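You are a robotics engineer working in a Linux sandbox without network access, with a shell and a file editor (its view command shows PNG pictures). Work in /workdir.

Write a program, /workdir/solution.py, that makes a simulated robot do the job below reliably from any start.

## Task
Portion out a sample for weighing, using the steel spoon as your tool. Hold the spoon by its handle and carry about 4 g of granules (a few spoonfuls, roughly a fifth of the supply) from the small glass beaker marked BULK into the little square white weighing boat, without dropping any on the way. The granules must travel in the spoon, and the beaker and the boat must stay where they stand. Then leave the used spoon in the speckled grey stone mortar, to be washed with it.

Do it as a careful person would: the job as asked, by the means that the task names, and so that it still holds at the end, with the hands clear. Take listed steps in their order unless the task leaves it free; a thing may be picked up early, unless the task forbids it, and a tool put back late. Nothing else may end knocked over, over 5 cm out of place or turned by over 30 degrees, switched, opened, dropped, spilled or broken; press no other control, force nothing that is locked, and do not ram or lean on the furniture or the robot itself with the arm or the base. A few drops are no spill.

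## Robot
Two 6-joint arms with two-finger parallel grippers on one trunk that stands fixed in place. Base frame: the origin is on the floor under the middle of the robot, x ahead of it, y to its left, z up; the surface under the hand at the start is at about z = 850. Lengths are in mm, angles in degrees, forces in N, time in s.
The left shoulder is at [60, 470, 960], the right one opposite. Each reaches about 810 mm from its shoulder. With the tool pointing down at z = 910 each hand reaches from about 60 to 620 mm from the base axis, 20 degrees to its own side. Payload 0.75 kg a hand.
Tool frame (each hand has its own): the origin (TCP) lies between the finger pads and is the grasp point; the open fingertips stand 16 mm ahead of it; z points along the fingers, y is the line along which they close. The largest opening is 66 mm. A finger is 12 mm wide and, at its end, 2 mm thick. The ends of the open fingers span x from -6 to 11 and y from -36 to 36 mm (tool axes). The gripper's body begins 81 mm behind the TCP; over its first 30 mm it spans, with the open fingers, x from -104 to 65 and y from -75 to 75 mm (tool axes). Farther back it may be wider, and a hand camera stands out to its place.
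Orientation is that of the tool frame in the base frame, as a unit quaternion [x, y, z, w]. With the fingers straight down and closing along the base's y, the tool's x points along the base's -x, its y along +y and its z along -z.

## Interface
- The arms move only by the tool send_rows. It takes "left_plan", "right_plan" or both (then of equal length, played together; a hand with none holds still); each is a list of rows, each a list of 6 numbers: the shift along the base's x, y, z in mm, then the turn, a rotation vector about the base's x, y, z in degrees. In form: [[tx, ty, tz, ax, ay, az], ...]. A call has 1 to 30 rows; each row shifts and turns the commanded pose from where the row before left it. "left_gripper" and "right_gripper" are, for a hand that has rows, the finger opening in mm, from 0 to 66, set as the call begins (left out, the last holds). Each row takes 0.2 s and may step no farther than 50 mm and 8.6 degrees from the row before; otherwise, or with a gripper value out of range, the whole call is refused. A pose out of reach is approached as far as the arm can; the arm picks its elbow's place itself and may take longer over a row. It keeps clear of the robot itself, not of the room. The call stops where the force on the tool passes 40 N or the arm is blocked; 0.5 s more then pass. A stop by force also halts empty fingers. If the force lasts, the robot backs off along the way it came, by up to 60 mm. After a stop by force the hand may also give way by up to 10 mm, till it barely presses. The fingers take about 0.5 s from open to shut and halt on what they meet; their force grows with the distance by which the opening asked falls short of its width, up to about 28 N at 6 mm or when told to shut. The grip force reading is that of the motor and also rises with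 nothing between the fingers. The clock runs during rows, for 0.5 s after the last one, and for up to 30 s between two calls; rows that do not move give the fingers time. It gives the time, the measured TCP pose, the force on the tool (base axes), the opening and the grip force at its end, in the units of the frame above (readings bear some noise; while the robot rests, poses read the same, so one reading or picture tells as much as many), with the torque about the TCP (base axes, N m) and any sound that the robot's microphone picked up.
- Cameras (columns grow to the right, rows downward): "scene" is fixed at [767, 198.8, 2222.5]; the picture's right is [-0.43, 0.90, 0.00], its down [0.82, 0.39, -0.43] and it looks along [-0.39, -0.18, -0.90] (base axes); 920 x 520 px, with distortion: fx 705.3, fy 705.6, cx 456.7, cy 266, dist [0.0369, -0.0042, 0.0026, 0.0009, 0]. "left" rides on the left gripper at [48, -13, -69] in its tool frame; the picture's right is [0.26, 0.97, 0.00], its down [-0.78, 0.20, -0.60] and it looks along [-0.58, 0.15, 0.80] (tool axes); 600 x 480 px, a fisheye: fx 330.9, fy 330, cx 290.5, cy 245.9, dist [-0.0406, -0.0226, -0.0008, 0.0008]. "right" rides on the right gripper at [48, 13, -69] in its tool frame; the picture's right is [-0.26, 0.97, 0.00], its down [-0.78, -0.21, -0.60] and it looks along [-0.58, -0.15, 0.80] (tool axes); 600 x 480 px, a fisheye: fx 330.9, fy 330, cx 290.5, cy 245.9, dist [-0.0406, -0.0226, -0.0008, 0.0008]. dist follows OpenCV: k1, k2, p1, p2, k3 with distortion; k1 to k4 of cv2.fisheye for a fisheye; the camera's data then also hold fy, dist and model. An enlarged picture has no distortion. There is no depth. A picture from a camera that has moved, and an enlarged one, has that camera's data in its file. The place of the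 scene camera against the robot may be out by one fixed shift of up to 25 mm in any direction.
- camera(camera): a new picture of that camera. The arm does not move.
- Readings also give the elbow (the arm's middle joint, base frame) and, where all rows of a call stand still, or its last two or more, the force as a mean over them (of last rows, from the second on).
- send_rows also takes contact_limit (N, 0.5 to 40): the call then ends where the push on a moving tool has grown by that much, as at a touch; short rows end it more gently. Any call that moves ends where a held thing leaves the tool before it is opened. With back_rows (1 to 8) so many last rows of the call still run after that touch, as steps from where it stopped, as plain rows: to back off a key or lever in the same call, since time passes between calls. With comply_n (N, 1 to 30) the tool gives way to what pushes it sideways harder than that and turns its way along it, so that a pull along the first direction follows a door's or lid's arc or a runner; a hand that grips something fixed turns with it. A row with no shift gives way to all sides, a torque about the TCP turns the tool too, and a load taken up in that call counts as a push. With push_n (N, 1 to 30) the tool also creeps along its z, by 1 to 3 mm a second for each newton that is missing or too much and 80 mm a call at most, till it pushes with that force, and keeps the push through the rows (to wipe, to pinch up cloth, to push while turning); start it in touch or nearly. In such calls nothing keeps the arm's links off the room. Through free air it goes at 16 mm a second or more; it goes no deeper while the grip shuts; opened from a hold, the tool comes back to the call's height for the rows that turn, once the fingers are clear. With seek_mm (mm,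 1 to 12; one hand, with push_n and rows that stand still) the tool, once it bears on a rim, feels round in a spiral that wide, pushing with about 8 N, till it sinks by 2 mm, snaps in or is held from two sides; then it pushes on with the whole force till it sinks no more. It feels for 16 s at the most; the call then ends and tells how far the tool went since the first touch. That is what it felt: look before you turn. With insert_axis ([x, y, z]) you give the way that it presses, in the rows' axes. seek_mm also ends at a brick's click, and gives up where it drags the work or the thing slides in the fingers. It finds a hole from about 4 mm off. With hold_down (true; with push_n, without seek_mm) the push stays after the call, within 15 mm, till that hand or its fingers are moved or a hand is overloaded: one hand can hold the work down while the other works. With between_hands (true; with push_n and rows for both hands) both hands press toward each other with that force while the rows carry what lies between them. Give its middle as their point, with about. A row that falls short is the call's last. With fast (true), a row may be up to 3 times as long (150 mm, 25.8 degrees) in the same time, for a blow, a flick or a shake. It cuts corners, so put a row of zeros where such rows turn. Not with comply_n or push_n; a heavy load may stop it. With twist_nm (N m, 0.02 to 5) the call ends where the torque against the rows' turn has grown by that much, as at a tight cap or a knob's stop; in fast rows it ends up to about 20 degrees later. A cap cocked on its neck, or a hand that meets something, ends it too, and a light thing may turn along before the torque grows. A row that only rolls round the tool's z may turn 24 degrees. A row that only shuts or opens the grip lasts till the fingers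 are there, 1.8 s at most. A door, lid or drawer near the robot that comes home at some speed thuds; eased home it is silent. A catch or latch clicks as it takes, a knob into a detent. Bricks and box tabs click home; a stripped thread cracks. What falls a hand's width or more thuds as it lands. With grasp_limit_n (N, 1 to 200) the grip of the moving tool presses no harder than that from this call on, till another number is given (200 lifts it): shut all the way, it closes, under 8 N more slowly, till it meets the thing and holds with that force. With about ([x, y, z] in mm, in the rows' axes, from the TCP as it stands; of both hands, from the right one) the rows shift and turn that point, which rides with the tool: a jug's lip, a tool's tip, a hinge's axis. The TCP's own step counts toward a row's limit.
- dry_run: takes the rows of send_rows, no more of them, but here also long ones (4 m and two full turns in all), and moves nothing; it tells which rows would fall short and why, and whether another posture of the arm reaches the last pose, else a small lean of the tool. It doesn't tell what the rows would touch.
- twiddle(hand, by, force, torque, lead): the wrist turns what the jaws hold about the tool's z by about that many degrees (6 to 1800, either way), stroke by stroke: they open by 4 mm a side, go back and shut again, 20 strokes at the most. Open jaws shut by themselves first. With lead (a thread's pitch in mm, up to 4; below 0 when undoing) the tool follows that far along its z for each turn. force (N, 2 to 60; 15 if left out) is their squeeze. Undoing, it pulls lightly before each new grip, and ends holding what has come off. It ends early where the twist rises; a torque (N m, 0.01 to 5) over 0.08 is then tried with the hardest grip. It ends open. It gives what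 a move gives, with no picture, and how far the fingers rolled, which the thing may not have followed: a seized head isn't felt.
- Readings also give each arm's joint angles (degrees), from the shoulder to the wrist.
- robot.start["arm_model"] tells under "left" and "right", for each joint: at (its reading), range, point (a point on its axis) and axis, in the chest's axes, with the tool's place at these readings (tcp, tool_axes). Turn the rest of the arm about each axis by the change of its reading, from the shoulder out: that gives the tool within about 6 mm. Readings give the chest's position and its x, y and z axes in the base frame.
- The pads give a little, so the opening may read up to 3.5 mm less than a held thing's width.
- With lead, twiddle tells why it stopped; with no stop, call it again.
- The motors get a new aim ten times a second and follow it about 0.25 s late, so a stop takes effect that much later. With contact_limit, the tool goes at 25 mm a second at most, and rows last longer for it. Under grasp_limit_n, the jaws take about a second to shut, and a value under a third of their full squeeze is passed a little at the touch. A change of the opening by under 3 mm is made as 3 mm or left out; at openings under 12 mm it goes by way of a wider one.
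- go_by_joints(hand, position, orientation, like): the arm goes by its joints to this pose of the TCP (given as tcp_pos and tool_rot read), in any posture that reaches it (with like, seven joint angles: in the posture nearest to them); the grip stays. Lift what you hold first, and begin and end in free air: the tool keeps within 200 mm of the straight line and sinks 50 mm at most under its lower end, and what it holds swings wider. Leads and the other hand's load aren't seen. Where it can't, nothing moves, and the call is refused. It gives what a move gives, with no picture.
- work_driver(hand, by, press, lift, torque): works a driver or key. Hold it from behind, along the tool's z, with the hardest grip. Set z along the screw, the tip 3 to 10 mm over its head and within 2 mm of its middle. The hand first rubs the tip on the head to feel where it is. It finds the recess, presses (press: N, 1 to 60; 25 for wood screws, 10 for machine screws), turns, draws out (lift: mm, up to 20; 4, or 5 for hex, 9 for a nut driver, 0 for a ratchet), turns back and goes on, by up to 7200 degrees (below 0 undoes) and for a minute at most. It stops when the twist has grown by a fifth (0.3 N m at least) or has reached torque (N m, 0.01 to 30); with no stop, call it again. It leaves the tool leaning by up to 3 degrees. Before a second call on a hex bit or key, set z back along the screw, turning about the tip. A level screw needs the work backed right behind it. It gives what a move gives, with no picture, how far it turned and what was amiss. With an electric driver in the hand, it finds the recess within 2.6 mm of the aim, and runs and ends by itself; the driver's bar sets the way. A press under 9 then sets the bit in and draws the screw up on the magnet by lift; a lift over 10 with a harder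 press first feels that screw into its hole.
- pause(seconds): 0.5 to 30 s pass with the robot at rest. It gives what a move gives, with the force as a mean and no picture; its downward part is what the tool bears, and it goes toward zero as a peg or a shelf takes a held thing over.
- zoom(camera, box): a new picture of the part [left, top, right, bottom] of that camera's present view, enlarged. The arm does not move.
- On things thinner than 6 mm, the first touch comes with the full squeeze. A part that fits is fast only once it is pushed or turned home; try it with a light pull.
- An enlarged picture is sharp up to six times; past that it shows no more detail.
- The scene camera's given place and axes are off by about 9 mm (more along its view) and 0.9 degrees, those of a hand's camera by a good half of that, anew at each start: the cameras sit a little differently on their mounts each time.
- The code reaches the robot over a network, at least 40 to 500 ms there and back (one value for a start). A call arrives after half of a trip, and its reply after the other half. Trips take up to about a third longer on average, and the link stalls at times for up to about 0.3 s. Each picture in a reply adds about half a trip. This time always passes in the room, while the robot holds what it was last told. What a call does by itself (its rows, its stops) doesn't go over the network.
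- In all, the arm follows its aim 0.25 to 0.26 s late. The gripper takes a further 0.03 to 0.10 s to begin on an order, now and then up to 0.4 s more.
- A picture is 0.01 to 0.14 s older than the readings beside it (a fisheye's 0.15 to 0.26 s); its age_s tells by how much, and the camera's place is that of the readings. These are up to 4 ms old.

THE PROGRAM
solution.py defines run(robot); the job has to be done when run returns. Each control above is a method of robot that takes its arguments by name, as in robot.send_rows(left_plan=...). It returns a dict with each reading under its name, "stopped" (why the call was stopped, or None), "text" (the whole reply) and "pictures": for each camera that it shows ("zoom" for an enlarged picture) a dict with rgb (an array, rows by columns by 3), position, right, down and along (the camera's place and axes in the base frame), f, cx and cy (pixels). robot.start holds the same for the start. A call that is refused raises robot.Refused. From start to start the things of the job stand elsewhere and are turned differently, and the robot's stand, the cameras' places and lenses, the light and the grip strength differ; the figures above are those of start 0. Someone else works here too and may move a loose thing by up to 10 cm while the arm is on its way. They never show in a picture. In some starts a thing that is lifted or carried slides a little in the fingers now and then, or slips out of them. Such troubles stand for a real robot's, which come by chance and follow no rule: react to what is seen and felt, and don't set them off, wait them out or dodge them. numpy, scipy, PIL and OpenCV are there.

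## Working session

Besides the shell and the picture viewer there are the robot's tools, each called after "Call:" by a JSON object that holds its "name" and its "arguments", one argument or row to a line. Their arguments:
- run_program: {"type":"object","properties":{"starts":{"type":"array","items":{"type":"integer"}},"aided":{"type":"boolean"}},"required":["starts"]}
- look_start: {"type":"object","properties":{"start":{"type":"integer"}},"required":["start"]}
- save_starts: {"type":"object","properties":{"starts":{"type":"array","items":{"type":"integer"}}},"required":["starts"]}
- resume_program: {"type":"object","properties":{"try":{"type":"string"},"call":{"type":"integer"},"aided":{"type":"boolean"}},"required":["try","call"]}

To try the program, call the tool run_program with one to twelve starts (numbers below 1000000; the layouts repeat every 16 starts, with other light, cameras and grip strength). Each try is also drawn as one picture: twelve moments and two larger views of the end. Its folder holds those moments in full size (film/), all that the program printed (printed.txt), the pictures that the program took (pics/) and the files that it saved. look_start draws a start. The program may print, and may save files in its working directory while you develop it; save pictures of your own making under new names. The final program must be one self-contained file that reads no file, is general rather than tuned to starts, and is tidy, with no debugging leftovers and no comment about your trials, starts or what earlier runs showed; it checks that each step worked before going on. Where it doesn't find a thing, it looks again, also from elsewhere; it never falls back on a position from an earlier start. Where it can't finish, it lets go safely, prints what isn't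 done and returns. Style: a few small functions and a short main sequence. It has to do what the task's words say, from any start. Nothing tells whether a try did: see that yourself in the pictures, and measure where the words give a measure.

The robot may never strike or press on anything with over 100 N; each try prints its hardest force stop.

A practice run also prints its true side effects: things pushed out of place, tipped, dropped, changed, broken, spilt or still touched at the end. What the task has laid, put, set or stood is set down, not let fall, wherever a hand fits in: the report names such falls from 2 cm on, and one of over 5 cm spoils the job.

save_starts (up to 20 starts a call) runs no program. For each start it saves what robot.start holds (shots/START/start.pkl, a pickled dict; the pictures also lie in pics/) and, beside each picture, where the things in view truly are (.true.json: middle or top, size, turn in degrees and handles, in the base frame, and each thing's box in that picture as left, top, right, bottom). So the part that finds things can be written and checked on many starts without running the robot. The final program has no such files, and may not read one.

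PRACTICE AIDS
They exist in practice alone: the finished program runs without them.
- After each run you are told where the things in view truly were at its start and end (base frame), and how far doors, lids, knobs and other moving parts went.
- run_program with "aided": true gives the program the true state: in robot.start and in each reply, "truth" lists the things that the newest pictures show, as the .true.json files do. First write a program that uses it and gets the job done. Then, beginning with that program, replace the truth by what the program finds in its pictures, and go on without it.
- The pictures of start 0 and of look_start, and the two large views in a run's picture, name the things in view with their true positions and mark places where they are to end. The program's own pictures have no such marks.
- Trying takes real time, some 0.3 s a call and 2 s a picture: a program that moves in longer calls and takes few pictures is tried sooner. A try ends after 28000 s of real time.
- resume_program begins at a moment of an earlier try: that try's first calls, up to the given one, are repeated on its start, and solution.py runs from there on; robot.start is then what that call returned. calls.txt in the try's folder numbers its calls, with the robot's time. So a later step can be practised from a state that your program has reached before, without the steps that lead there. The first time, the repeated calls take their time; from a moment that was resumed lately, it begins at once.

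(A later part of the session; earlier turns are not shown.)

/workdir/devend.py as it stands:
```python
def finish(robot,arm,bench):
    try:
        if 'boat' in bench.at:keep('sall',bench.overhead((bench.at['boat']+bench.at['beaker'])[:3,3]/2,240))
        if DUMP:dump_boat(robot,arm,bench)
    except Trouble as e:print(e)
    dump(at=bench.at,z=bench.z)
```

```bash
cd /workdir && ls && wc -l src/* && cat build.py && python rep.py 050
```

```text
b0.py
b1.py
bench_pic.py
build.py
cal.pkl
cal2.pkl
dev.py
devdump.py
devend.py
devhead.py
devscoop.py
ed.py
exp1.py
exp10.py
exp11.py
exp12.py
exp13.py
exp14.py
exp2.py
exp3.py
exp4.py
exp5.py
exp6.py
exp7.py
exp8.py
exp9.py
inj1.py
inj2.py
inj3.py
inj4.py
lib0.py
lib1.py
mk.py
mont.py
pics
rep.py
runs
shots
show.py
show2.py
solution.py
src
start0
t.py
t10.py
t11.py
t2.py
t3.py
t4.py
t5.py
t6.py
t7.py
t8.py
t9.py
tips.py
tools.py
v
vis0.py
when.py
x.py
yl.py
   71 src/a_geom.py
  173 src/b_arm.py
  137 src/c_vision.py
  120 src/d_fit.py
  211 src/e_bench.py
  141 src/f_spoon.py
  133 src/g_portion.py
   55 src/h_heap.py
   81 src/i_mortar.py
   77 src/j_main.py
 1199 total
import glob,sys
src=''.join(open(f).read() for f in sorted(glob.glob('/workdir/src/*.py')))
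mode=sys.argv[1]
if mode=='final':
    src=''.join(l for l in src.splitlines(True) if not l.rstrip().endswith('# DEV'))
else:
    src=open('/workdir/devhead.py').read()+src+open('/workdir/devdump.py').read()+open('/workdir/devend.py').read()+f'DUMP={mode=="dump"}\n'
    if len(sys.argv)>2:src+=open(sys.argv[2]).read()
open('/workdir/solution.py','w').write(src)
compile(src,'solution.py','exec')
050_start128 g ['1.1', '2.08', '2.97', '3.67', '4.1'] push ['5.3', '0.8', '-0.7', '0.2', '2.3'] over 108.0 takes 1 minshare 0.6 chg ['1120'] stops 0 strays 0 52:0.6[-2.8  0.  -2.8  2.6  5.1 10.6] 76:0.84[ 2.9  0.2  2.1 -2.3 -3.8 -9.9]
050_start130 g ['1.44', '2.53', '3.32', '4.03'] push ['2.8', '2.1', '3.5', '0.7'] over 107.0 takes 3 minshare 0.63 chg ['1037'] stops 0 strays 0
050_start136 g ['1.12', '1.98', '3.39', '3.52', '4.14'] push ['3.4', '0.7', '1.5', '0.8', '2.3'] over 108.0 takes 2 minshare 0.68 chg ['1259'] stops 0 strays 0 78:0.97[-1.  -0.2 -1.4 -1.9 -0.1 -8.8]
050_start137 g ['0.95', '1.71', '2.44', '3.06', '3.04', '3.58', '3.98'] push ['0.2', '3.3', '2.5', '0.5', '0.9', '-0.3', '1.6'] over 107.0 takes 2 minshare 0.66 chg ['1381'] stops 0 strays 0
```

```bash
cd /workdir && cat src/a_geom.py src/b_arm.py src/c_vision.py
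```

```text
from itertools import product

import cv2
import numpy as np
from scipy.ndimage import gaussian_filter, gaussian_filter1d
from scipy.optimize import least_squares
from scipy.spatial import cKDTree
from scipy.spatial.transform import Rotation

TABLE = 850.0
UP = np.array([0.0, 0.0, 1.0])
BEAKER_HEIGHT, BEAKER_RIM = 72.5, 26.9
BOAT_HEIGHT, BOAT_HALF = 16.0, 30.4
MORTAR_HEIGHT, MORTAR_RADIUS = 90.0, 64.7

# The spoon in its own frame: origin at the tip, x from the handle to the tip, z up when it lies flat.
SPOON_X = np.array([-140, -138.7, -136.8, -133.8, -126, -116, -106, -96, -87, -77, -67, -57, -50, -47, -44.3,
                    -40.3, -35.4, -30.5, -24.6, -17.7, -12.8, -7.9, -3.9, -1, 0])
SPOON_HALF = np.array([0, 2.7, 4.1, 4.7, 4.6, 4.2, 3.8, 3.3, 2.9, 2.4, 2.1, 2.1, 2.5, 3.7, 7.2,
                       10.5, 12.8, 14, 14.4, 13.7, 12.3, 9.8, 6.9, 3, 0])
SPOON_EDGE = np.array([-7.1, -7.2, -7.3, -7.5, -8, -7.4, -5.5, -3.7, -2.1, -0.3, 1.5, 3, 2.9, 2.2, 1.3,
                       0.5, 0, 0, 0, 0, 0, 0, 0, 0, 0])
SPOON_DEPTH = 9.3


class Trouble(Exception):
    """A step did not work."""


def turn(vector):
    return Rotation.from_rotvec(vector, degrees=True).as_matrix()


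def turn_of(matrix):
    return Rotation.from_matrix(matrix).as_rotvec(degrees=True)


def rx(a):
    c, s = np.cos(np.radians(a)), np.sin(np.radians(a))
    return np.array([[1, 0, 0], [0, c, -s], [0, s, c]])


def ry(a):
    c, s = np.cos(np.radians(a)), np.sin(np.radians(a))
    return np.array([[c, 0, s], [0, 1, 0], [-s, 0, c]])


def rz(a):
    c, s = np.cos(np.radians(a)), np.sin(np.radians(a))
    return np.array([[c, -s, 0], [s, c, 0], [0, 0, 1]])


def pose(position, axes=np.eye(3)):
    matrix = np.eye(4)
    matrix[:3, :3], matrix[:3, 3] = axes, position
    return matrix


def apply(frame, points):
    return np.asarray(points, float) @ frame[:3, :3].T + frame[:3, 3]


def nudge(step):
    return pose(step[:3], turn(step[3:]))


def azimuth(vector):
    return np.degrees(np.arctan2(vector[1], vector[0]))


inv, norm = np.linalg.inv, np.linalg.norm


SHOULDER = np.array([60.0, -470.0, 960.0])
UPPER_ARM, FOREARM, HAND = np.array([59.55, 0, 300]), 300.0, 199.7
JOINT_LOW, JOINT_HIGH = np.array([-60, -60, 28, -165, 12, -168]), np.array([120, 66, 160, 165, 121, 168])
EASY_ELBOW = 42    # with the elbow straighter than this, the joints' friction may read as a force that stops the arm
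SAG = np.array([0, 0.16, 0.12, 0.5, 0.3, 0])               # degrees a joint gives for each N m of gravity
FRICTION = np.array([0.15, 0.5, 0.42, 0.2, 0.25, 0.15])    # degrees a joint trails its command
DRAG = np.array([0, 0.08, 0, 0, 0, 0])                     # and so many more for each N m


def forward(q):
    upper = rz(q[0]) @ ry(q[1])
    fore = upper @ ry(q[2])
    axes = fore @ rz(q[3]) @ ry(q[4]) @ rz(q[5])
    return pose(SHOULDER + upper @ UPPER_ARM + fore[:, 2] * FOREARM + axes[:, 2] * HAND, axes)


def inverse(tool, least_elbow=0):
    """The right arm's joint angles for a tool pose; stretched toward it where it is out of reach."""
    wrist = tool[:3, 3] - tool[:3, 2] * HAND - SHOULDER
    upper, crook = norm(UPPER_ARM), np.degrees(np.arctan2(UPPER_ARM[0], UPPER_ARM[2]))
    bend = np.arccos(np.clip((wrist @ wrist - upper**2 - FOREARM**2) / (2 * upper * FOREARM), -1, 1))
    bend = max(bend, np.radians(least_elbow - crook))
    lean = np.arctan2(norm(wrist[:2]), wrist[2]) - np.arctan2(FOREARM * np.sin(bend), upper + FOREARM * np.cos(bend))
    m = (rz(azimuth(wrist)) @ ry(np.degrees(lean + bend))).T @ tool[:3, :3]
    return np.array([azimuth(wrist), np.degrees(lean) - crook, np.degrees(bend) + crook, azimuth(m[:, 2]),
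                     np.degrees(np.arccos(np.clip(m[2, 2], -1, 1))), azimuth([-m[2, 0], m[2, 1]])])


def gravity_torque(q):
    upper = rz(q[0]) @ ry(q[1])
    fore = upper @ ry(q[2])
    roll = fore @ rz(q[3])
    hand = 72 * (roll @ ry(q[4]))[:, 2]
    lower = hand + 1.35 * FOREARM * fore[:, 2]
    levers = [hand, lower + 2.2 * upper @ UPPER_ARM, lower, hand, hand, hand]
    axes = [UP, upper[:, 1], upper[:, 1], fore[:, 2], roll[:, 1], UP]
    return 9.81e-3 * np.einsum('ij,ij->i', np.cross(UP, levers), axes)


def pointing(heading, pitch):
    """Tool axes with the fingers pitch degrees below level and the camera's side toward heading."""
    return rz(heading) @ ry(pitch + 90) @ rz(180)


def between(start, end, mm, degrees):
    """Even steps from one pose to another, the first left out."""
    shift, twist = end[:3, 3] - start[:3, 3], turn_of(end[:3, :3] @ start[:3, :3].T)
    count = int(max(norm(shift) / mm, norm(twist) / degrees)) + 1
    return [pose(start[:3, 3] + shift * k, turn(twist * k) @ start[:3, :3]) for k in np.arange(1, count + 1) / count]


def by_joints(start, end, degrees=5):
    return list(np.linspace(start, end, int(np.abs(end - start).max() / degrees) + 2)[1:])


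class Arm:
    """The right arm, with its joints' zero errors, sag and friction made up for."""

    def __init__(self, robot):
        self.robot, self.zero, self.heading = robot, np.zeros(6), np.zeros(6)
        self.trim, self.friction, self.hold, self.stopped = np.zeros(6), FRICTION.copy(), None, None
        self.read(robot.start)
        self.command, self.goal = self.reading, self.q
        self.camera = View(robot.start['pictures']['right'])
        self.given_mount = self.mount = inv(self.reading) @ self.camera.given

    def read(self, reply):
        self.reading = pose(reply['right_tcp_pos'], Rotation.from_quat(reply['right_tool_rot']).as_matrix())
        self.opening, self.angles = reply['right_opening'], list(reply['right_joint angles'])
        self.force = np.array(reply['right_ft_force'])  # DEV

    @property
    def q(self):
        return inverse(self.reading) + self.zero

    @property
    def tool(self):
        return forward(self.q)

    def reset(self, hand, tool, **posture):
        """Sends a hand to a known commanded pose."""
        quaternion = Rotation.from_matrix(tool[:3, :3]).as_quat().tolist()
        try:
            self.read(self.robot.go_by_joints(hand=hand, position=tool[:3, 3].tolist(), orientation=quaternion, **posture))
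        except self.robot.Refused as refusal:
            raise Trouble(str(refusal))
        if hand == 'right':
            self.command, self.goal = tool, self.q

    def stay(self):
        """Makes the present pose the goal, after a move that ended elsewhere."""
        self.heading = np.zeros(6)
        self.command, self.goal = self.aim_for(self.q), self.q
        self.reset('right', self.command, like=self.angles)

    def aim_for(self, q):
        load = gravity_torque(q)
        return forward(q - self.zero - SAG * load + self.trim + (self.friction + DRAG * np.abs(load)) * self.heading)

    def send(self, path, rest, grip):
        """Sends the rows for a list of joint angles, and notes why they were stopped if they were."""
        rows, here = [], self.q
        for q in path:
            moving = np.abs(q - here) > 0.06
            self.heading, here = np.where(moving, np.sign(q - here), self.heading), np.where(moving, q, here)
            for step in between(self.command, self.aim_for(q), 49, 8.5):
                rows.append([*(step - self.command)[:3, 3], *turn_of(step[:3, :3] @ self.command[:3, :3].T)])
                self.command = step
        rows = np.array(rows + [[0] * 6] * rest, float).tolist()
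        fingers, self.goal = {} if grip is None else {'right_gripper': grip}, path[-1]
        for first in range(0, len(rows), 30):
            reply = self.robot.send_rows(right_plan=rows[first:first + 30], **fingers)
            self.read(reply)
            self.stopped = reply['stopped']
            if self.stopped:
                say('STOP', self.q, self.stopped)  # DEV
                self.stay()
                say('stay', self.q)  # DEV
                return

    def play(self, path, rest=0, grip=None, touching=False):
        """Moves through a list of joint angles. Returns how far the tool rests from the last of them."""
        self.send(path, rest, grip)
        if self.stopped and not touching and self.q[2] < EASY_ELBOW:
            left = [self.q] + path[norm(np.array(path) - self.q, axis=1).argmin():]
            self.send([q for ends in zip(left, left[1:]) for q in by_joints(*ends, degrees=2)], rest, grip)
        if self.stopped and not touching:
            raise Trouble(self.stopped)
        miss = self.tool[:3, 3] - forward(path[-1])[:3, 3]
        if LOG is not None: LOG.append(dict(q=self.q, goal=self.goal, c=inverse(self.command) + self.zero, h=self.heading, touching=touching, miss=miss, f=self.force))  # DEV
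        if norm(miss) > 20 and not self.stopped:
            self.stay()
            raise Trouble('the arm fell short of its goal')
        if not touching:
            error = np.clip(self.q - self.goal, -1, 1)
            self.trim -= 0.3 * error
            self.friction = np.clip(self.friction - 0.2 * error * self.heading, 0, 2 * FRICTION)
        return miss

    def line(self, tools, mm=20, degrees=6, **options):
        """Moves the tool in straight lines through the poses."""
        steps = [forward(self.goal)]
        for tool in tools:
            steps += between(steps[-1], tool, mm, degrees)
        return self.play([inverse(step) for step in steps[1:]], **options)

    def settle(self, tool, within=1.0):
        """Moves straight to a pose and corrects till the tool rests there."""
        for _ in range(4):
            if norm(self.line([tool])) < within:
                break

    def grip(self, opening, rows=3):
        """Sets the fingers with the arm at rest and bearing on nothing."""
        for _ in range(3):
            self.heading = np.zeros(6)
            self.play([self.q], rest=rows, grip=opening, touching=True)
            if not self.stopped:
                break

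    def look(self, at=None, half=None):
        """A picture from the hand's camera: the whole of it, or enlarged on what lies within half of a point."""
        if at is None:
            view = View(self.robot.camera(camera='right')['pictures']['right'])
        else:
            self.camera.frame = self.tool @ self.mount
            view = enlarged(self.robot, 'right', self.camera, at, half)
        view.angles, view.opening = inverse(view.given @ inv(self.given_mount)), self.opening
        view.tool = forward(view.angles + self.zero)
        view.frame = view.tool @ self.mount
        return view


class View:
    """A picture together with the pose of its camera."""

    def __init__(self, picture):
        self.lens, self.rgb, self.tool = picture, picture['rgb'], None
        self.grey = self.rgb.astype(np.float32).mean(2)
        self.given = pose(picture['position'], np.column_stack([picture[k] for k in ('right', 'down', 'along')]))
        self.frame = self.given.copy()

    def project(self, points):
        x, y, z = np.moveaxis((np.asarray(points, float) - self.frame[:3, 3]) @ self.frame[:3, :3], -1, 0)
        model, k = self.lens.get('model'), self.lens.get('dist')
        if model == 'fisheye':
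            r = np.hypot(x, y) + 1e-9
            t = np.arctan2(r, z)
            scale = t * (1 + k[0] * t**2 + k[1] * t**4 + k[2] * t**6 + k[3] * t**8) / r
            a, b = x * scale, y * scale
        else:
            a, b = x / np.maximum(z, 1), y / np.maximum(z, 1)
            if k is not None and len(k) == 5:
                r = a * a + b * b
                scale = 1 + k[0] * r + k[1] * r**2 + k[4] * r**3
                a, b = (a * scale + 2 * k[2] * a * b + k[3] * (r + 2 * a * a),
                        b * scale + 2 * k[3] * a * b + k[2] * (r + 2 * b * b))
        f = self.lens['f']
        return np.stack([f * a + self.lens['cx'], self.lens.get('fy', f) * b + self.lens['cy']], -1)

    def sees(self, points):
        """Which points lie in the picture and not behind a finger."""
        pixels = self.project(points)
        seen = ((pixels >= 4) & (pixels < np.array(self.grey.shape[::-1]) - 4)).all(-1)
        if self.tool is not None:
            eye, ends = (apply(inv(self.tool), p) for p in (self.frame[:3, 3], points))
            for x in (-6, 9):
                part = (x - eye[0]) / (ends[:, 0] - eye[0] + 1e-9)
                crossing = eye + part[:, None] * (ends - eye)
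                seen &= ~((part > 0) & (part < 0.9) & (crossing[:, 2] < 18 - max(x, 0))
                          & (np.abs(crossing[:, 1]) > self.opening / 2 + 2))
        return seen

    def sample(self, pixels, image=None):
        u, v = np.moveaxis(pixels.astype(np.float32), -1, 0)
        return cv2.remap(self.grey if image is None else image, u, v, cv2.INTER_LINEAR,
                         borderMode=cv2.BORDER_REPLICATE)

    def from_above(self, centre, half, step, image=None):
        """The picture laid on the level plane through centre, and the point under each of its pixels."""
        half = np.broadcast_to(half, 2)
        x, y = np.meshgrid(np.arange(-half[0], half[0], step), np.arange(-half[1], half[1], step))
        points = np.stack([x, y, 0 * x], -1) + centre
        image = self.grey if image is None else image
        blur = 0.4 * step * self.lens['f'] / norm(centre - self.frame[:3, 3])
        if blur > 0.6:
            image = cv2.GaussianBlur(image, (0, 0), blur)
        return self.sample(self.project(points), image), points


def stencil(half, step):
    ticks = np.arange(-round(half / step), round(half / step) + 1) * step
    return np.meshgrid(ticks, ticks)


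def disc(size):
    return cv2.getStructuringElement(cv2.MORPH_ELLIPSE, (size, size))


def best_match(image, points, templates, method=cv2.TM_CCOEFF_NORMED):
    """The score, the place and the key of the template that fits best."""
    found = []
    for key, template in templates.items():
        _, score, _, (u, v) = cv2.minMaxLoc(cv2.matchTemplate(image, template.astype(np.float32), method))
        found.append((score, points[v + len(template) // 2, u + len(template) // 2], key))
    return max(found, key=lambda match: match[0])


def slope_of(image):
    return np.hypot(cv2.Sobel(image, cv2.CV_32F, 1, 0), cv2.Sobel(image, cv2.CV_32F, 0, 1)) / 4


def contrast(image, size):
    """How much each pixel stands out from the ground round it; the borders of wide things don't count."""
    ground = cv2.medianBlur(np.clip(image, 0, 255).astype(np.uint8), size).astype(np.float32)
    borders = cv2.dilate(slope_of(ground), disc(5))
    return np.clip((np.abs(image - ground) + slope_of(image) - 1.5 * borders) / (ground + 15), 0, 0.6)


def spot_beaker(view, centre, half):
    image, points = view.from_above(np.r_[centre[:2], TABLE + BEAKER_HEIGHT], np.add(half, 36), 0.8)
    image = cv2.GaussianBlur(image, (0, 0), 0.8)
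    ridges = cv2.morphologyEx(image, cv2.MORPH_TOPHAT, disc(9))
    radius, rings = np.hypot(*stencil(35, 0.8)), {}
    for size in (0.9, 0.95, 1, 1.05, 1.1):
        off = np.abs(radius - BEAKER_RIM * size)
        ring, flanks = np.exp(-0.5 * (off / 1.2)**2), np.exp(-0.5 * (off - 4)**2)
        rings[size] = ring / ring.sum() - flanks / flanks.sum()
    score, place, size = best_match(np.minimum(ridges / (image + 10), 0.35), points, rings, cv2.TM_CCORR)
    return score / 0.04, pose(place), size


def spot_boat(view, centre, half):
    image, points = view.from_above(np.r_[centre[:2], TABLE + BOAT_HEIGHT], np.add(half, 46), 1.5)
    x, y = stencil(45, 1.5)
    squares = {}
    for yaw in range(0, 90, 6):
        (c, s), _ = rz(yaw)[:2, :2].T
        squares[yaw] = np.clip(BOAT_HALF - np.maximum(np.abs(x * c + y * s), np.abs(y * c - x * s)), -1, 1)
    score, place, yaw = best_match(image, points, squares)
    return score / 0.7, pose(place, rz(yaw)), 1


def spot_mortar(view, centre, half):
    image, points = view.from_above(np.r_[centre[:2], TABLE + MORTAR_HEIGHT], np.add(half, 80), 2)
    speckle = cv2.GaussianBlur(contrast(image, 15), (0, 0), 1.2)
    shape = np.clip(MORTAR_RADIUS - np.hypot(*stencil(78, 2)), -2, 2)
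    score, place, _ = best_match(speckle, points, {0: shape - shape.mean()}, cv2.TM_CCORR)
    return score / np.abs(shape).sum() / 0.05, pose(place), 1


def spot_spoon(view, centre, half):
    image, points = view.from_above(np.r_[centre[:2], TABLE + 7], np.add(half, 82), 1.5)
    x, y = stencil(80, 1.5)
    shapes = {}
    for yaw in range(0, 360, 4):
        (c, s), _ = rz(yaw)[:2, :2].T
        along, across = x * c + y * s - 70, np.abs(y * c - x * s)
        off = np.hypot(np.maximum(np.abs(along + 70) - 70, 0),
                       np.maximum(across - np.interp(along, SPOON_X, SPOON_HALF), 0))
        shape = np.zeros_like(x)
        for part in (along < -92, (along >= -92) & (along < -46), along >= -46):
            body, ground = part & (off < 0.7), part & (off > 3) & (off < 10)
            shape += body / body.sum() - 1.5 * ground / ground.sum()
        shapes[yaw] = shape / 3
    seen = view.sees(points.reshape(-1, 3)).reshape(image.shape)
    score, place, yaw = best_match(contrast(image, 25) * seen, points, shapes, cv2.TM_CCORR)
    return score / 0.15, pose(place + rz(yaw) @ [70, 0, SPOON_DEPTH - 7], rz(yaw)), 1
```

```bash
cd /workdir && cat src/d_fit.py src/e_bench.py
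```

```text
def enlarged(robot, camera, view, at, half):
    """An enlarged picture of what lies within half of a point."""
    size = np.array(view.grey.shape[::-1])
    reach = min(view.lens['f'] * half / norm(at - view.frame[:3, 3]), size.min() / 2)
    centre = np.clip(view.project(at), reach, size - reach)
    box = np.r_[centre - reach, centre + reach].round().astype(int).tolist()
    return View(robot.zoom(camera=camera, box=box)['pictures']['zoom'])


def loop_outline(x, y, z, spacing):
    """Points along a closed line that runs anticlockwise, and its direction at each."""
    corners = np.column_stack(np.broadcast_arrays(x, y, z))
    corners = np.vstack([corners, corners[:1]])
    length = np.r_[0, np.cumsum(norm(np.diff(corners, axis=0), axis=1))]
    marks = np.arange(0, length[-1], spacing)
    here, back, ahead = (np.column_stack([np.interp((marks + d) % length[-1], length, c) for c in corners.T])
                         for d in (0, -1, 1))
    return here, (ahead - back) / 2


ROUND = np.radians(np.arange(0, 360, 2))
CORNERS = np.radians([a + b for a in (0, 90, 180, 270) for b in np.linspace(1, 89, 8)])
OUTLINES = {
    'beaker': loop_outline(BEAKER_RIM * np.cos(ROUND), BEAKER_RIM * np.sin(ROUND), 0, 2),
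    'boat': loop_outline(*(7 * f(CORNERS) + (BOAT_HALF - 7) * np.sign(f(CORNERS)) for f in (np.cos, np.sin)), 0, 3),
    'mortar': loop_outline(MORTAR_RADIUS * np.cos(ROUND), MORTAR_RADIUS * np.sin(ROUND), 1, 3),
    'spoon': loop_outline(np.r_[SPOON_X, SPOON_X[-2:0:-1]], np.r_[-SPOON_HALF, SPOON_HALF[-2:0:-1]],
                          np.r_[SPOON_EDGE, SPOON_EDGE[-2:0:-1]], 1.5)}


def edge_strength(name, lines):
    """How well each place along lines that run outward across the thing's outline suits that outline."""
    if name == 'beaker':
        lines = gaussian_filter1d(lines, 5, axis=1)
        flanks = np.roll(lines, 24, 1), np.roll(lines, -24, 1)
        return (lines - 0.5 * np.maximum(*flanks) - 0.25 * np.add(*flanks)) / 25
    if name == 'boat':
        return -gaussian_filter1d(lines, 4, axis=1, order=1) / 4
    slope = np.abs(gaussian_filter1d(lines, 2, axis=1, order=1))
    slope /= slope + 0.8
    beyond = np.mean([np.roll(slope, -k, 1) for k in range(8, 28, 2)], 0)
    return (slope - 1.5 * beyond) * 3


def find_edges(view, name, frame, reach):
    """For each point of the outline: the edge pixel near it, the way across (mm a pixel) and a weight."""
    points, directions = OUTLINES[name]
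    placed = apply(frame, points)
    pixels, seen = view.project(placed), view.sees(placed)
    if name == 'mortar':
        seen &= ((placed - frame[:3, 3]) * (view.frame[:3, 3] - placed))[:, :2].sum(1) < 0
    along = view.project(apply(frame, points + 0.2 * directions)) - pixels
    across = np.c_[-along[:, 1], along[:, 0]] / (norm(along, axis=1)[:, None] + 1e-9)
    if (view.frame[:3, 3] - frame[:3, 3]) @ frame[:3, 2] < 0:
        across = -across
    scale = view.lens['f'] / norm(placed - view.frame[:3, 3], axis=1)[:, None]
    offsets = np.arange(-reach - 3, reach + 3.05, 0.1)
    lines = view.sample(pixels[:, None] + (across * scale)[:, None] * offsets[:, None])
    strength, offsets = edge_strength(name, lines)[:, 30:-30], offsets[30:-30]
    best = np.argmax(strength * np.exp(-0.5 * (offsets / reach)**2), 1)
    weight = np.clip(strength[np.arange(len(best)), best], 0, 1)
    return pixels + across * scale * offsets[best, None], across / scale, weight, seen


def fit_outline(views, name, guess, spread, reaches=(5, 3, 1.5, 0.8), pivot=(0, 0, 0)):
    """The pose near guess (spread: mm and degrees about pivot, in its own axes) at which the outline meets the
    pictures' edges, and the share of the outline in view that does."""
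    points, step, spread = OUTLINES[name][0], np.zeros(6), np.array(spread, float)

    def moved(step):
        return guess @ pose(pivot) @ nudge(step) @ inv(pose(pivot))

    def gaps(step):
        placed = apply(moved(step), points)
        return np.concatenate([((view.project(placed) - e[0]) * e[1]).sum(1) for view, e in zip(views, edges)])

    for reach in reaches:
        edges = [find_edges(view, name, moved(step), reach) for view in views]
        weight, seen = (np.concatenate([e[k] for e in edges]) for k in (2, 3))
        step = least_squares(lambda s: np.r_[np.arcsinh(gaps(s) * 5 / reach) * weight * seen / 2, s / spread],
                             step, loss='soft_l1', x_scale=spread, max_nfev=12).x
    good = (np.abs(gaps(step)) < 0.2 + 0.3 * reaches[-1]) & (weight > 0.4) & seen
    return moved(step), good.sum() / max(seen.sum(), len(seen) / 2)


SPOTTERS = {'beaker': spot_beaker, 'boat': spot_boat, 'mortar': spot_mortar, 'spoon': spot_spoon}


def sight(view, name, near, half):
    """Where a thing lies from the camera, by its outline alone; None where it isn't seen."""
    score, frame, size = SPOTTERS[name](view, near, half)
    frame[:3, 3] = view.frame[:3, 3] + (frame[:3, 3] - view.frame[:3, 3]) / size
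    frame, share = fit_outline([view], name, frame, [10, 10, 20, 4, 4, 10], (6, 4, 2, 1))
    return (inv(view.frame) @ frame)[:3, 3] if score > 1 and share > 0.75 else None


def adjust(given_mount, sightings, places):
    """The joints' zero errors, the camera's mount and the things' places that fit all sightings together."""
    names = list(places)
    spread = np.r_[0.4, 0.6, 4, 4, 4, 4, 4, 4, 0.4, 0.4, 0.4, 3, [60] * 2 * len(names), [0.004] * len(names)]

    def unpack(x):
        shifts = x[12:12 + 2 * len(names)].reshape(-1, 2)
        return (np.r_[0, x[:5]], given_mount @ nudge(x[5:11]),
                {name: places[name] + np.r_[shift, x[11]] for name, shift in zip(names, shifts)})

    def errors(x):
        zero, mount, found = unpack(x)
        out = []
        for angles, name, seen in sightings:
            off = apply(inv(forward(angles + zero) @ mount), found[name]) - seen * (1 + x[names.index(name) - len(names)])
            out.append(off - 0.75 * seen * (off @ seen) / (seen @ seen))
        return np.array(out)

    x = np.zeros(len(spread))
    for loss in ('linear', 'cauchy'):
        x = least_squares(lambda x: np.r_[errors(x).ravel() / 0.8, x / spread / 2.5], x, loss=loss, x_scale=spread).x
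    return (*unpack(x), norm(errors(x), axis=1))


WORK_CENTRE, WORK_HALF = np.array([400.0, -80.0, TABLE]), (200, 470)
PARKED, LEFT_PARKED = pose([250, -560, 1130], pointing(155, 90)), pose([300, 560, 1130], pointing(200, 90))
BETWEEN_FINGERS, BESIDE_SPOON = [(-0.33, -0.1, 0.94)], [(-0.2, 0.22, 0.95), (-0.2, -0.42, 0.88)]
HAND_POINTS = np.array([[x, y * w, z] for z in (-81, -111, -150) for y in (-1, -0.5, 0, 0.5, 1)
                        for x, w in ((-104, 45), (-75, 50), (-45, 60), (-15, 75), (15, 75), (40, 55), (65, 35))]
                       + [[x, 13 + y, -62] for x in (35, 65) for y in (-18, 18)], float)
FINGER_POINTS = np.array([[x, y * np.interp(-z, (-14, 0, 20, 60), (5, 8, 15, 40)), z] for z in range(14, -65, -6)
                          for x in np.interp(-z, (-14, -6, 60), (0.3, 1, 2.6)) * np.array([-6, 9])
                          for y in (-1, -0.5, 0, 0.5, 1)])
SPOON_POINTS = np.vstack([OUTLINES['spoon'][0][::4], [[-5, 0, -4.8], [-12, 0, -7.6], [-23, 0, -9.3], [-34, 0, -7.2]],
                          [[x, y, -5.5] for x in (-14, -23, -32) for y in (-8, 8)]])


class Bench:
    """Where the things of the job stand, and how high the bench is built up everywhere else."""

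    def __init__(self, robot):
        self.robot, self.at, self.z, self.shift = robot, {}, TABLE, np.zeros(3)
        self.clutter = self.empty_mortar = None

    def overhead(self, at=None, half=None):
        """A picture from the scene camera: the whole of it, or enlarged on what lies within half of a point."""
        if at is None:
            view = View(self.robot.camera(camera='scene')['pictures']['scene'])
        else:
            view = enlarged(self.robot, 'scene', View(self.robot.start['pictures']['scene']), at - self.shift, half)
        view.frame[:3, 3] += self.shift
        return view

    def note_clutter(self, view):
        """Takes everything bright or coloured that isn't part of the job for a tall thing."""
        view.frame = pose(self.shift) @ view.given
        image, points = view.from_above(np.array([460.0, -100.0, TABLE]), (300, 640), 4, view.rgb)
        grey = image.mean(2)
        marked = (grey > 2.5 * np.median(grey[60:-60, 30:-30])) | (np.ptp(image, axis=2) > 40)
        for name, radius in (('boat', 60), ('beaker', 55), ('mortar', 105)):
            marked &= norm(points[..., :2] - self.at[name][:2, 3], axis=2) > radius
        marked = cv2.morphologyEx(marked.astype(np.uint8), cv2.MORPH_OPEN, np.ones((5, 5), np.uint8))
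        _, blobs = cv2.connectedComponents(marked)
        marked[np.isin(blobs, blobs[:, :12])] = 0
        self.clutter = cKDTree(points[::3, ::3][marked[::3, ::3] > 0][:, :2])

    def height(self, points, margin=12, but=()):
        """The height of what stands within margin of each point."""
        x = points[:, 0]
        height = np.where((x < 185) | (x > 640), 50.0, 0)
        if self.clutter is not None:
            height[np.isfinite(self.clutter.query(points[:, :2], distance_upper_bound=margin + 12)[0])] = 92
        for name, radius, top in (('boat', 41, BOAT_HEIGHT), ('beaker', 29, BEAKER_HEIGHT),
                                  ('mortar', MORTAR_RADIUS, MORTAR_HEIGHT)):
            if name not in but and name in self.at:
                near = norm(points[:, :2] - self.at[name][:2, 3], axis=1) < radius + margin
                height = np.maximum(height, near * top)
        return self.z + height

    def room(self, tools, points, **options):
        """The least gap between points of the tool and what stands below them."""
        placed = np.vstack([apply(tool, points) for tool in tools])
        return (placed[:, 2] - self.height(placed, **options)).min()


def slack(tools):
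    """How many degrees the joints stay inside their ranges along a run of poses."""
    q = np.array([inverse(tool) for tool in tools])
    if len(q) > 1 and np.abs(np.diff(q, axis=0)).max() > 90:
        return -90
    return min((q - JOINT_LOW).min(), (JOINT_HIGH - q).min())


def carried(arm):
    """Points of the hand and of what it holds."""
    return np.vstack([HAND_POINTS, FINGER_POINTS] + ([] if arm.hold is None else [apply(arm.hold, SPOON_POINTS)]))


def raised(tool, by):
    return pose(UP * by) @ tool


def rising(tool, by, mm=25):
    """Joint angles that raise the tool, and draw it in where the arm would stretch too far."""
    return [inverse(step, EASY_ELBOW) for step in between(tool, raised(tool, max(by, 0)), mm, 5)]


def travel(arm, bench, tool, **options):
    """Goes to a pose by the lowest arch that keeps the hand and its load off everything."""
    points, start = carried(arm), forward(arm.goal)

    def lifted(end, level):
        return rising(end, bench.z + level - apply(end, points)[:, 2].min())

    for level in (0, 50, 85, 110, 140, 180, 220):
        up, down = lifted(start, level), lifted(tool, level)[::-1] + [inverse(tool)]
        over = by_joints(up[-1], down[0])
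        ends = min(bench.room([start], points), bench.room([tool], points))
        if bench.room([forward(q) for q in over], points, margin=20) >= min(15, ends + 10 * (level > 0)):
            break
    return arm.play(up + over + down[1:], **options)


def viewpoints(bench, arm, target, distance, rays=BETWEEN_FINGERS, pitches=(50, 75, 100, 125)):
    """Free tool poses from which the hand's camera has a point along one of some rays in the tool's axes."""
    found, points = [], carried(arm)
    for ray, pitch, heading in product(rays, pitches, range(0, 360, 15)):
        axes = pointing(heading, pitch)
        tool = pose(target - axes @ (arm.mount[:3, 3] + distance * np.array(ray) / norm(ray)), axes)
        if slack([tool]) > 0 and bench.room([tool], points, margin=30) > 25:
            found.append(tool)
    if not found:
        raise Trouble('found no place to look from')
    easy = [tool for tool in found if inverse(tool)[2] > EASY_ELBOW]
    return easy if len(easy) >= len(found) / 3 else found


def nearest(arm, tools):
    return sorted(tools, key=lambda tool: norm(inverse(tool) - arm.goal))


def without_swing(arm, tools):
    """The poses that the wrist reaches without rolling far round, which would tip the spoon; all if there are none."""
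    return [tool for tool in tools if abs(inverse(tool)[5] - arm.goal[5]) < 120] or tools


def approach(arm, bench, point, distance):
    """Goes to the nearest place with a view of a point from above; False where there is none."""
    rays, grip = (BETWEEN_FINGERS, 66) if arm.hold is None else (BESIDE_SPOON, None)
    try:
        tools = viewpoints(bench, arm, point, distance, rays, (40, 55, 70, 90))
    except Trouble:
        return False
    travel(arm, bench, nearest(arm, tools)[0], rest=2, grip=grip)
    return True


def spot_anywhere(arm, bench, name):
    """Yields likely places of a thing: from overhead, then from the hand's camera at several places."""
    travel(arm, bench, PARKED)
    score, frame, _ = SPOTTERS[name](bench.overhead(), WORK_CENTRE, WORK_HALF)
    if score > 1:
        yield frame
    for y in (-350, -130, 90):
        place = np.array([400.0, y, bench.z])
        if approach(arm, bench, place, 330):
            score, frame, _ = SPOTTERS[name](arm.look(), place, 220)
            if score > 1:
                yield frame


def measure_place(arm, bench, name, guess=None):
    """Measures where a thing stands. Returns the picture of it; None where it isn't at its place."""
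    guess = bench.at[name] if guess is None else guess
    half, rise, reaches = (85, 1, (14, 9, 5, 3)) if name == 'mortar' else (42, 0.2, (8, 5, 3, 1.5, 1))
    view = arm.look(guess[:3, 3], half)
    frame, share = fit_outline([view], name, guess, [6, 6, rise, 0.1, 0.1, 5], reaches)
    say(name, (frame - bench.at[name])[:3, 3], round(share, 2), thing(name) and thing(name)['centre'])  # DEV
    keep(name, view, frame)  # DEV
    if share < 0.55:
        return None
    bench.at[name] = pose(frame[:3, 3], rz(azimuth(frame[:3, 0])))
    return view


def locate(arm, bench, name, tool):
    """Measures a thing's place from a pose. One that has been moved is searched for, and the step starts anew."""
    travel(arm, bench, tool, rest=2)
    view = measure_place(arm, bench, name)
    if view is not None:
        return view
    for guess in spot_anywhere(arm, bench, name):
        if approach(arm, bench, guess[:3, 3], 230):
            guess = SPOTTERS[name](arm.look(), guess[:3, 3], 30)[1]
            guess[2, 3] += bench.z - TABLE
            if measure_place(arm, bench, name, guess) is not None:
                raise Trouble(f'the {name} was not at its place')
    raise Trouble(f'the {name} was not found')


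def survey(arm, bench):
    """Finds the beaker, the boat and the mortar, and calibrates the arm and its camera on the first two."""
    arm.reset('left', LEFT_PARKED)
    arm.reset('right', PARKED)
    overhead = bench.overhead()
    for name in ('beaker', 'boat', 'mortar'):
        score, frame, _ = SPOTTERS[name](overhead, WORK_CENTRE, WORK_HALF)
        frame = frame if score > 1 else next(spot_anywhere(arm, bench, name), None)
        if frame is None:
            raise Trouble(f'the {name} was not found')
        bench.at[name] = frame
    rough = {name: bench.at[name][:3, 3].copy() for name in ('beaker', 'boat')}
    sightings, places, distance = [], rough, max(230, 1.3 * norm(rough['beaker'] - rough['boat']))
    for part in np.linspace(0, 1, 9):
        tools = viewpoints(bench, arm, np.mean(list(places.values()), 0), distance)
        travel(arm, bench, sorted(tools, key=lambda tool: inverse(tool)[5])[round(part * (len(tools) - 1))], rest=2)
        view = arm.look()
        for name in places:
            seen = sight(view, name, places[name], 60 if sightings else 90)
            sightings += [] if seen is None else [(view.angles, name, seen)]
        if sightings:
            zero, arm.mount, places, errors = adjust(arm.given_mount, sightings, rough)
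            arm.zero, arm.goal = zero, arm.goal + zero - arm.zero
    say('calibration', len(sightings), arm.zero, (arm.mount - arm.given_mount)[:3, 3], *places.values(), errors.max().round(1))  # DEV
    if len(sightings) < 11 or np.percentile(errors, 85) > 1.5:
        raise Trouble('could not calibrate the hand on the beaker and the boat')
    bench.z = places['boat'][2] - BOAT_HEIGHT
    bench.shift = np.mean([places[name] - rough[name] for name in places], 0)
    bench.at['mortar'][:3, 3] += bench.shift
    for name in places:
        bench.at[name][:3, 3] = places[name]
    bench.note_clutter(overhead)
    bench.empty_mortar = bench.overhead(bench.at['mortar'][:3, 3], 80)
```

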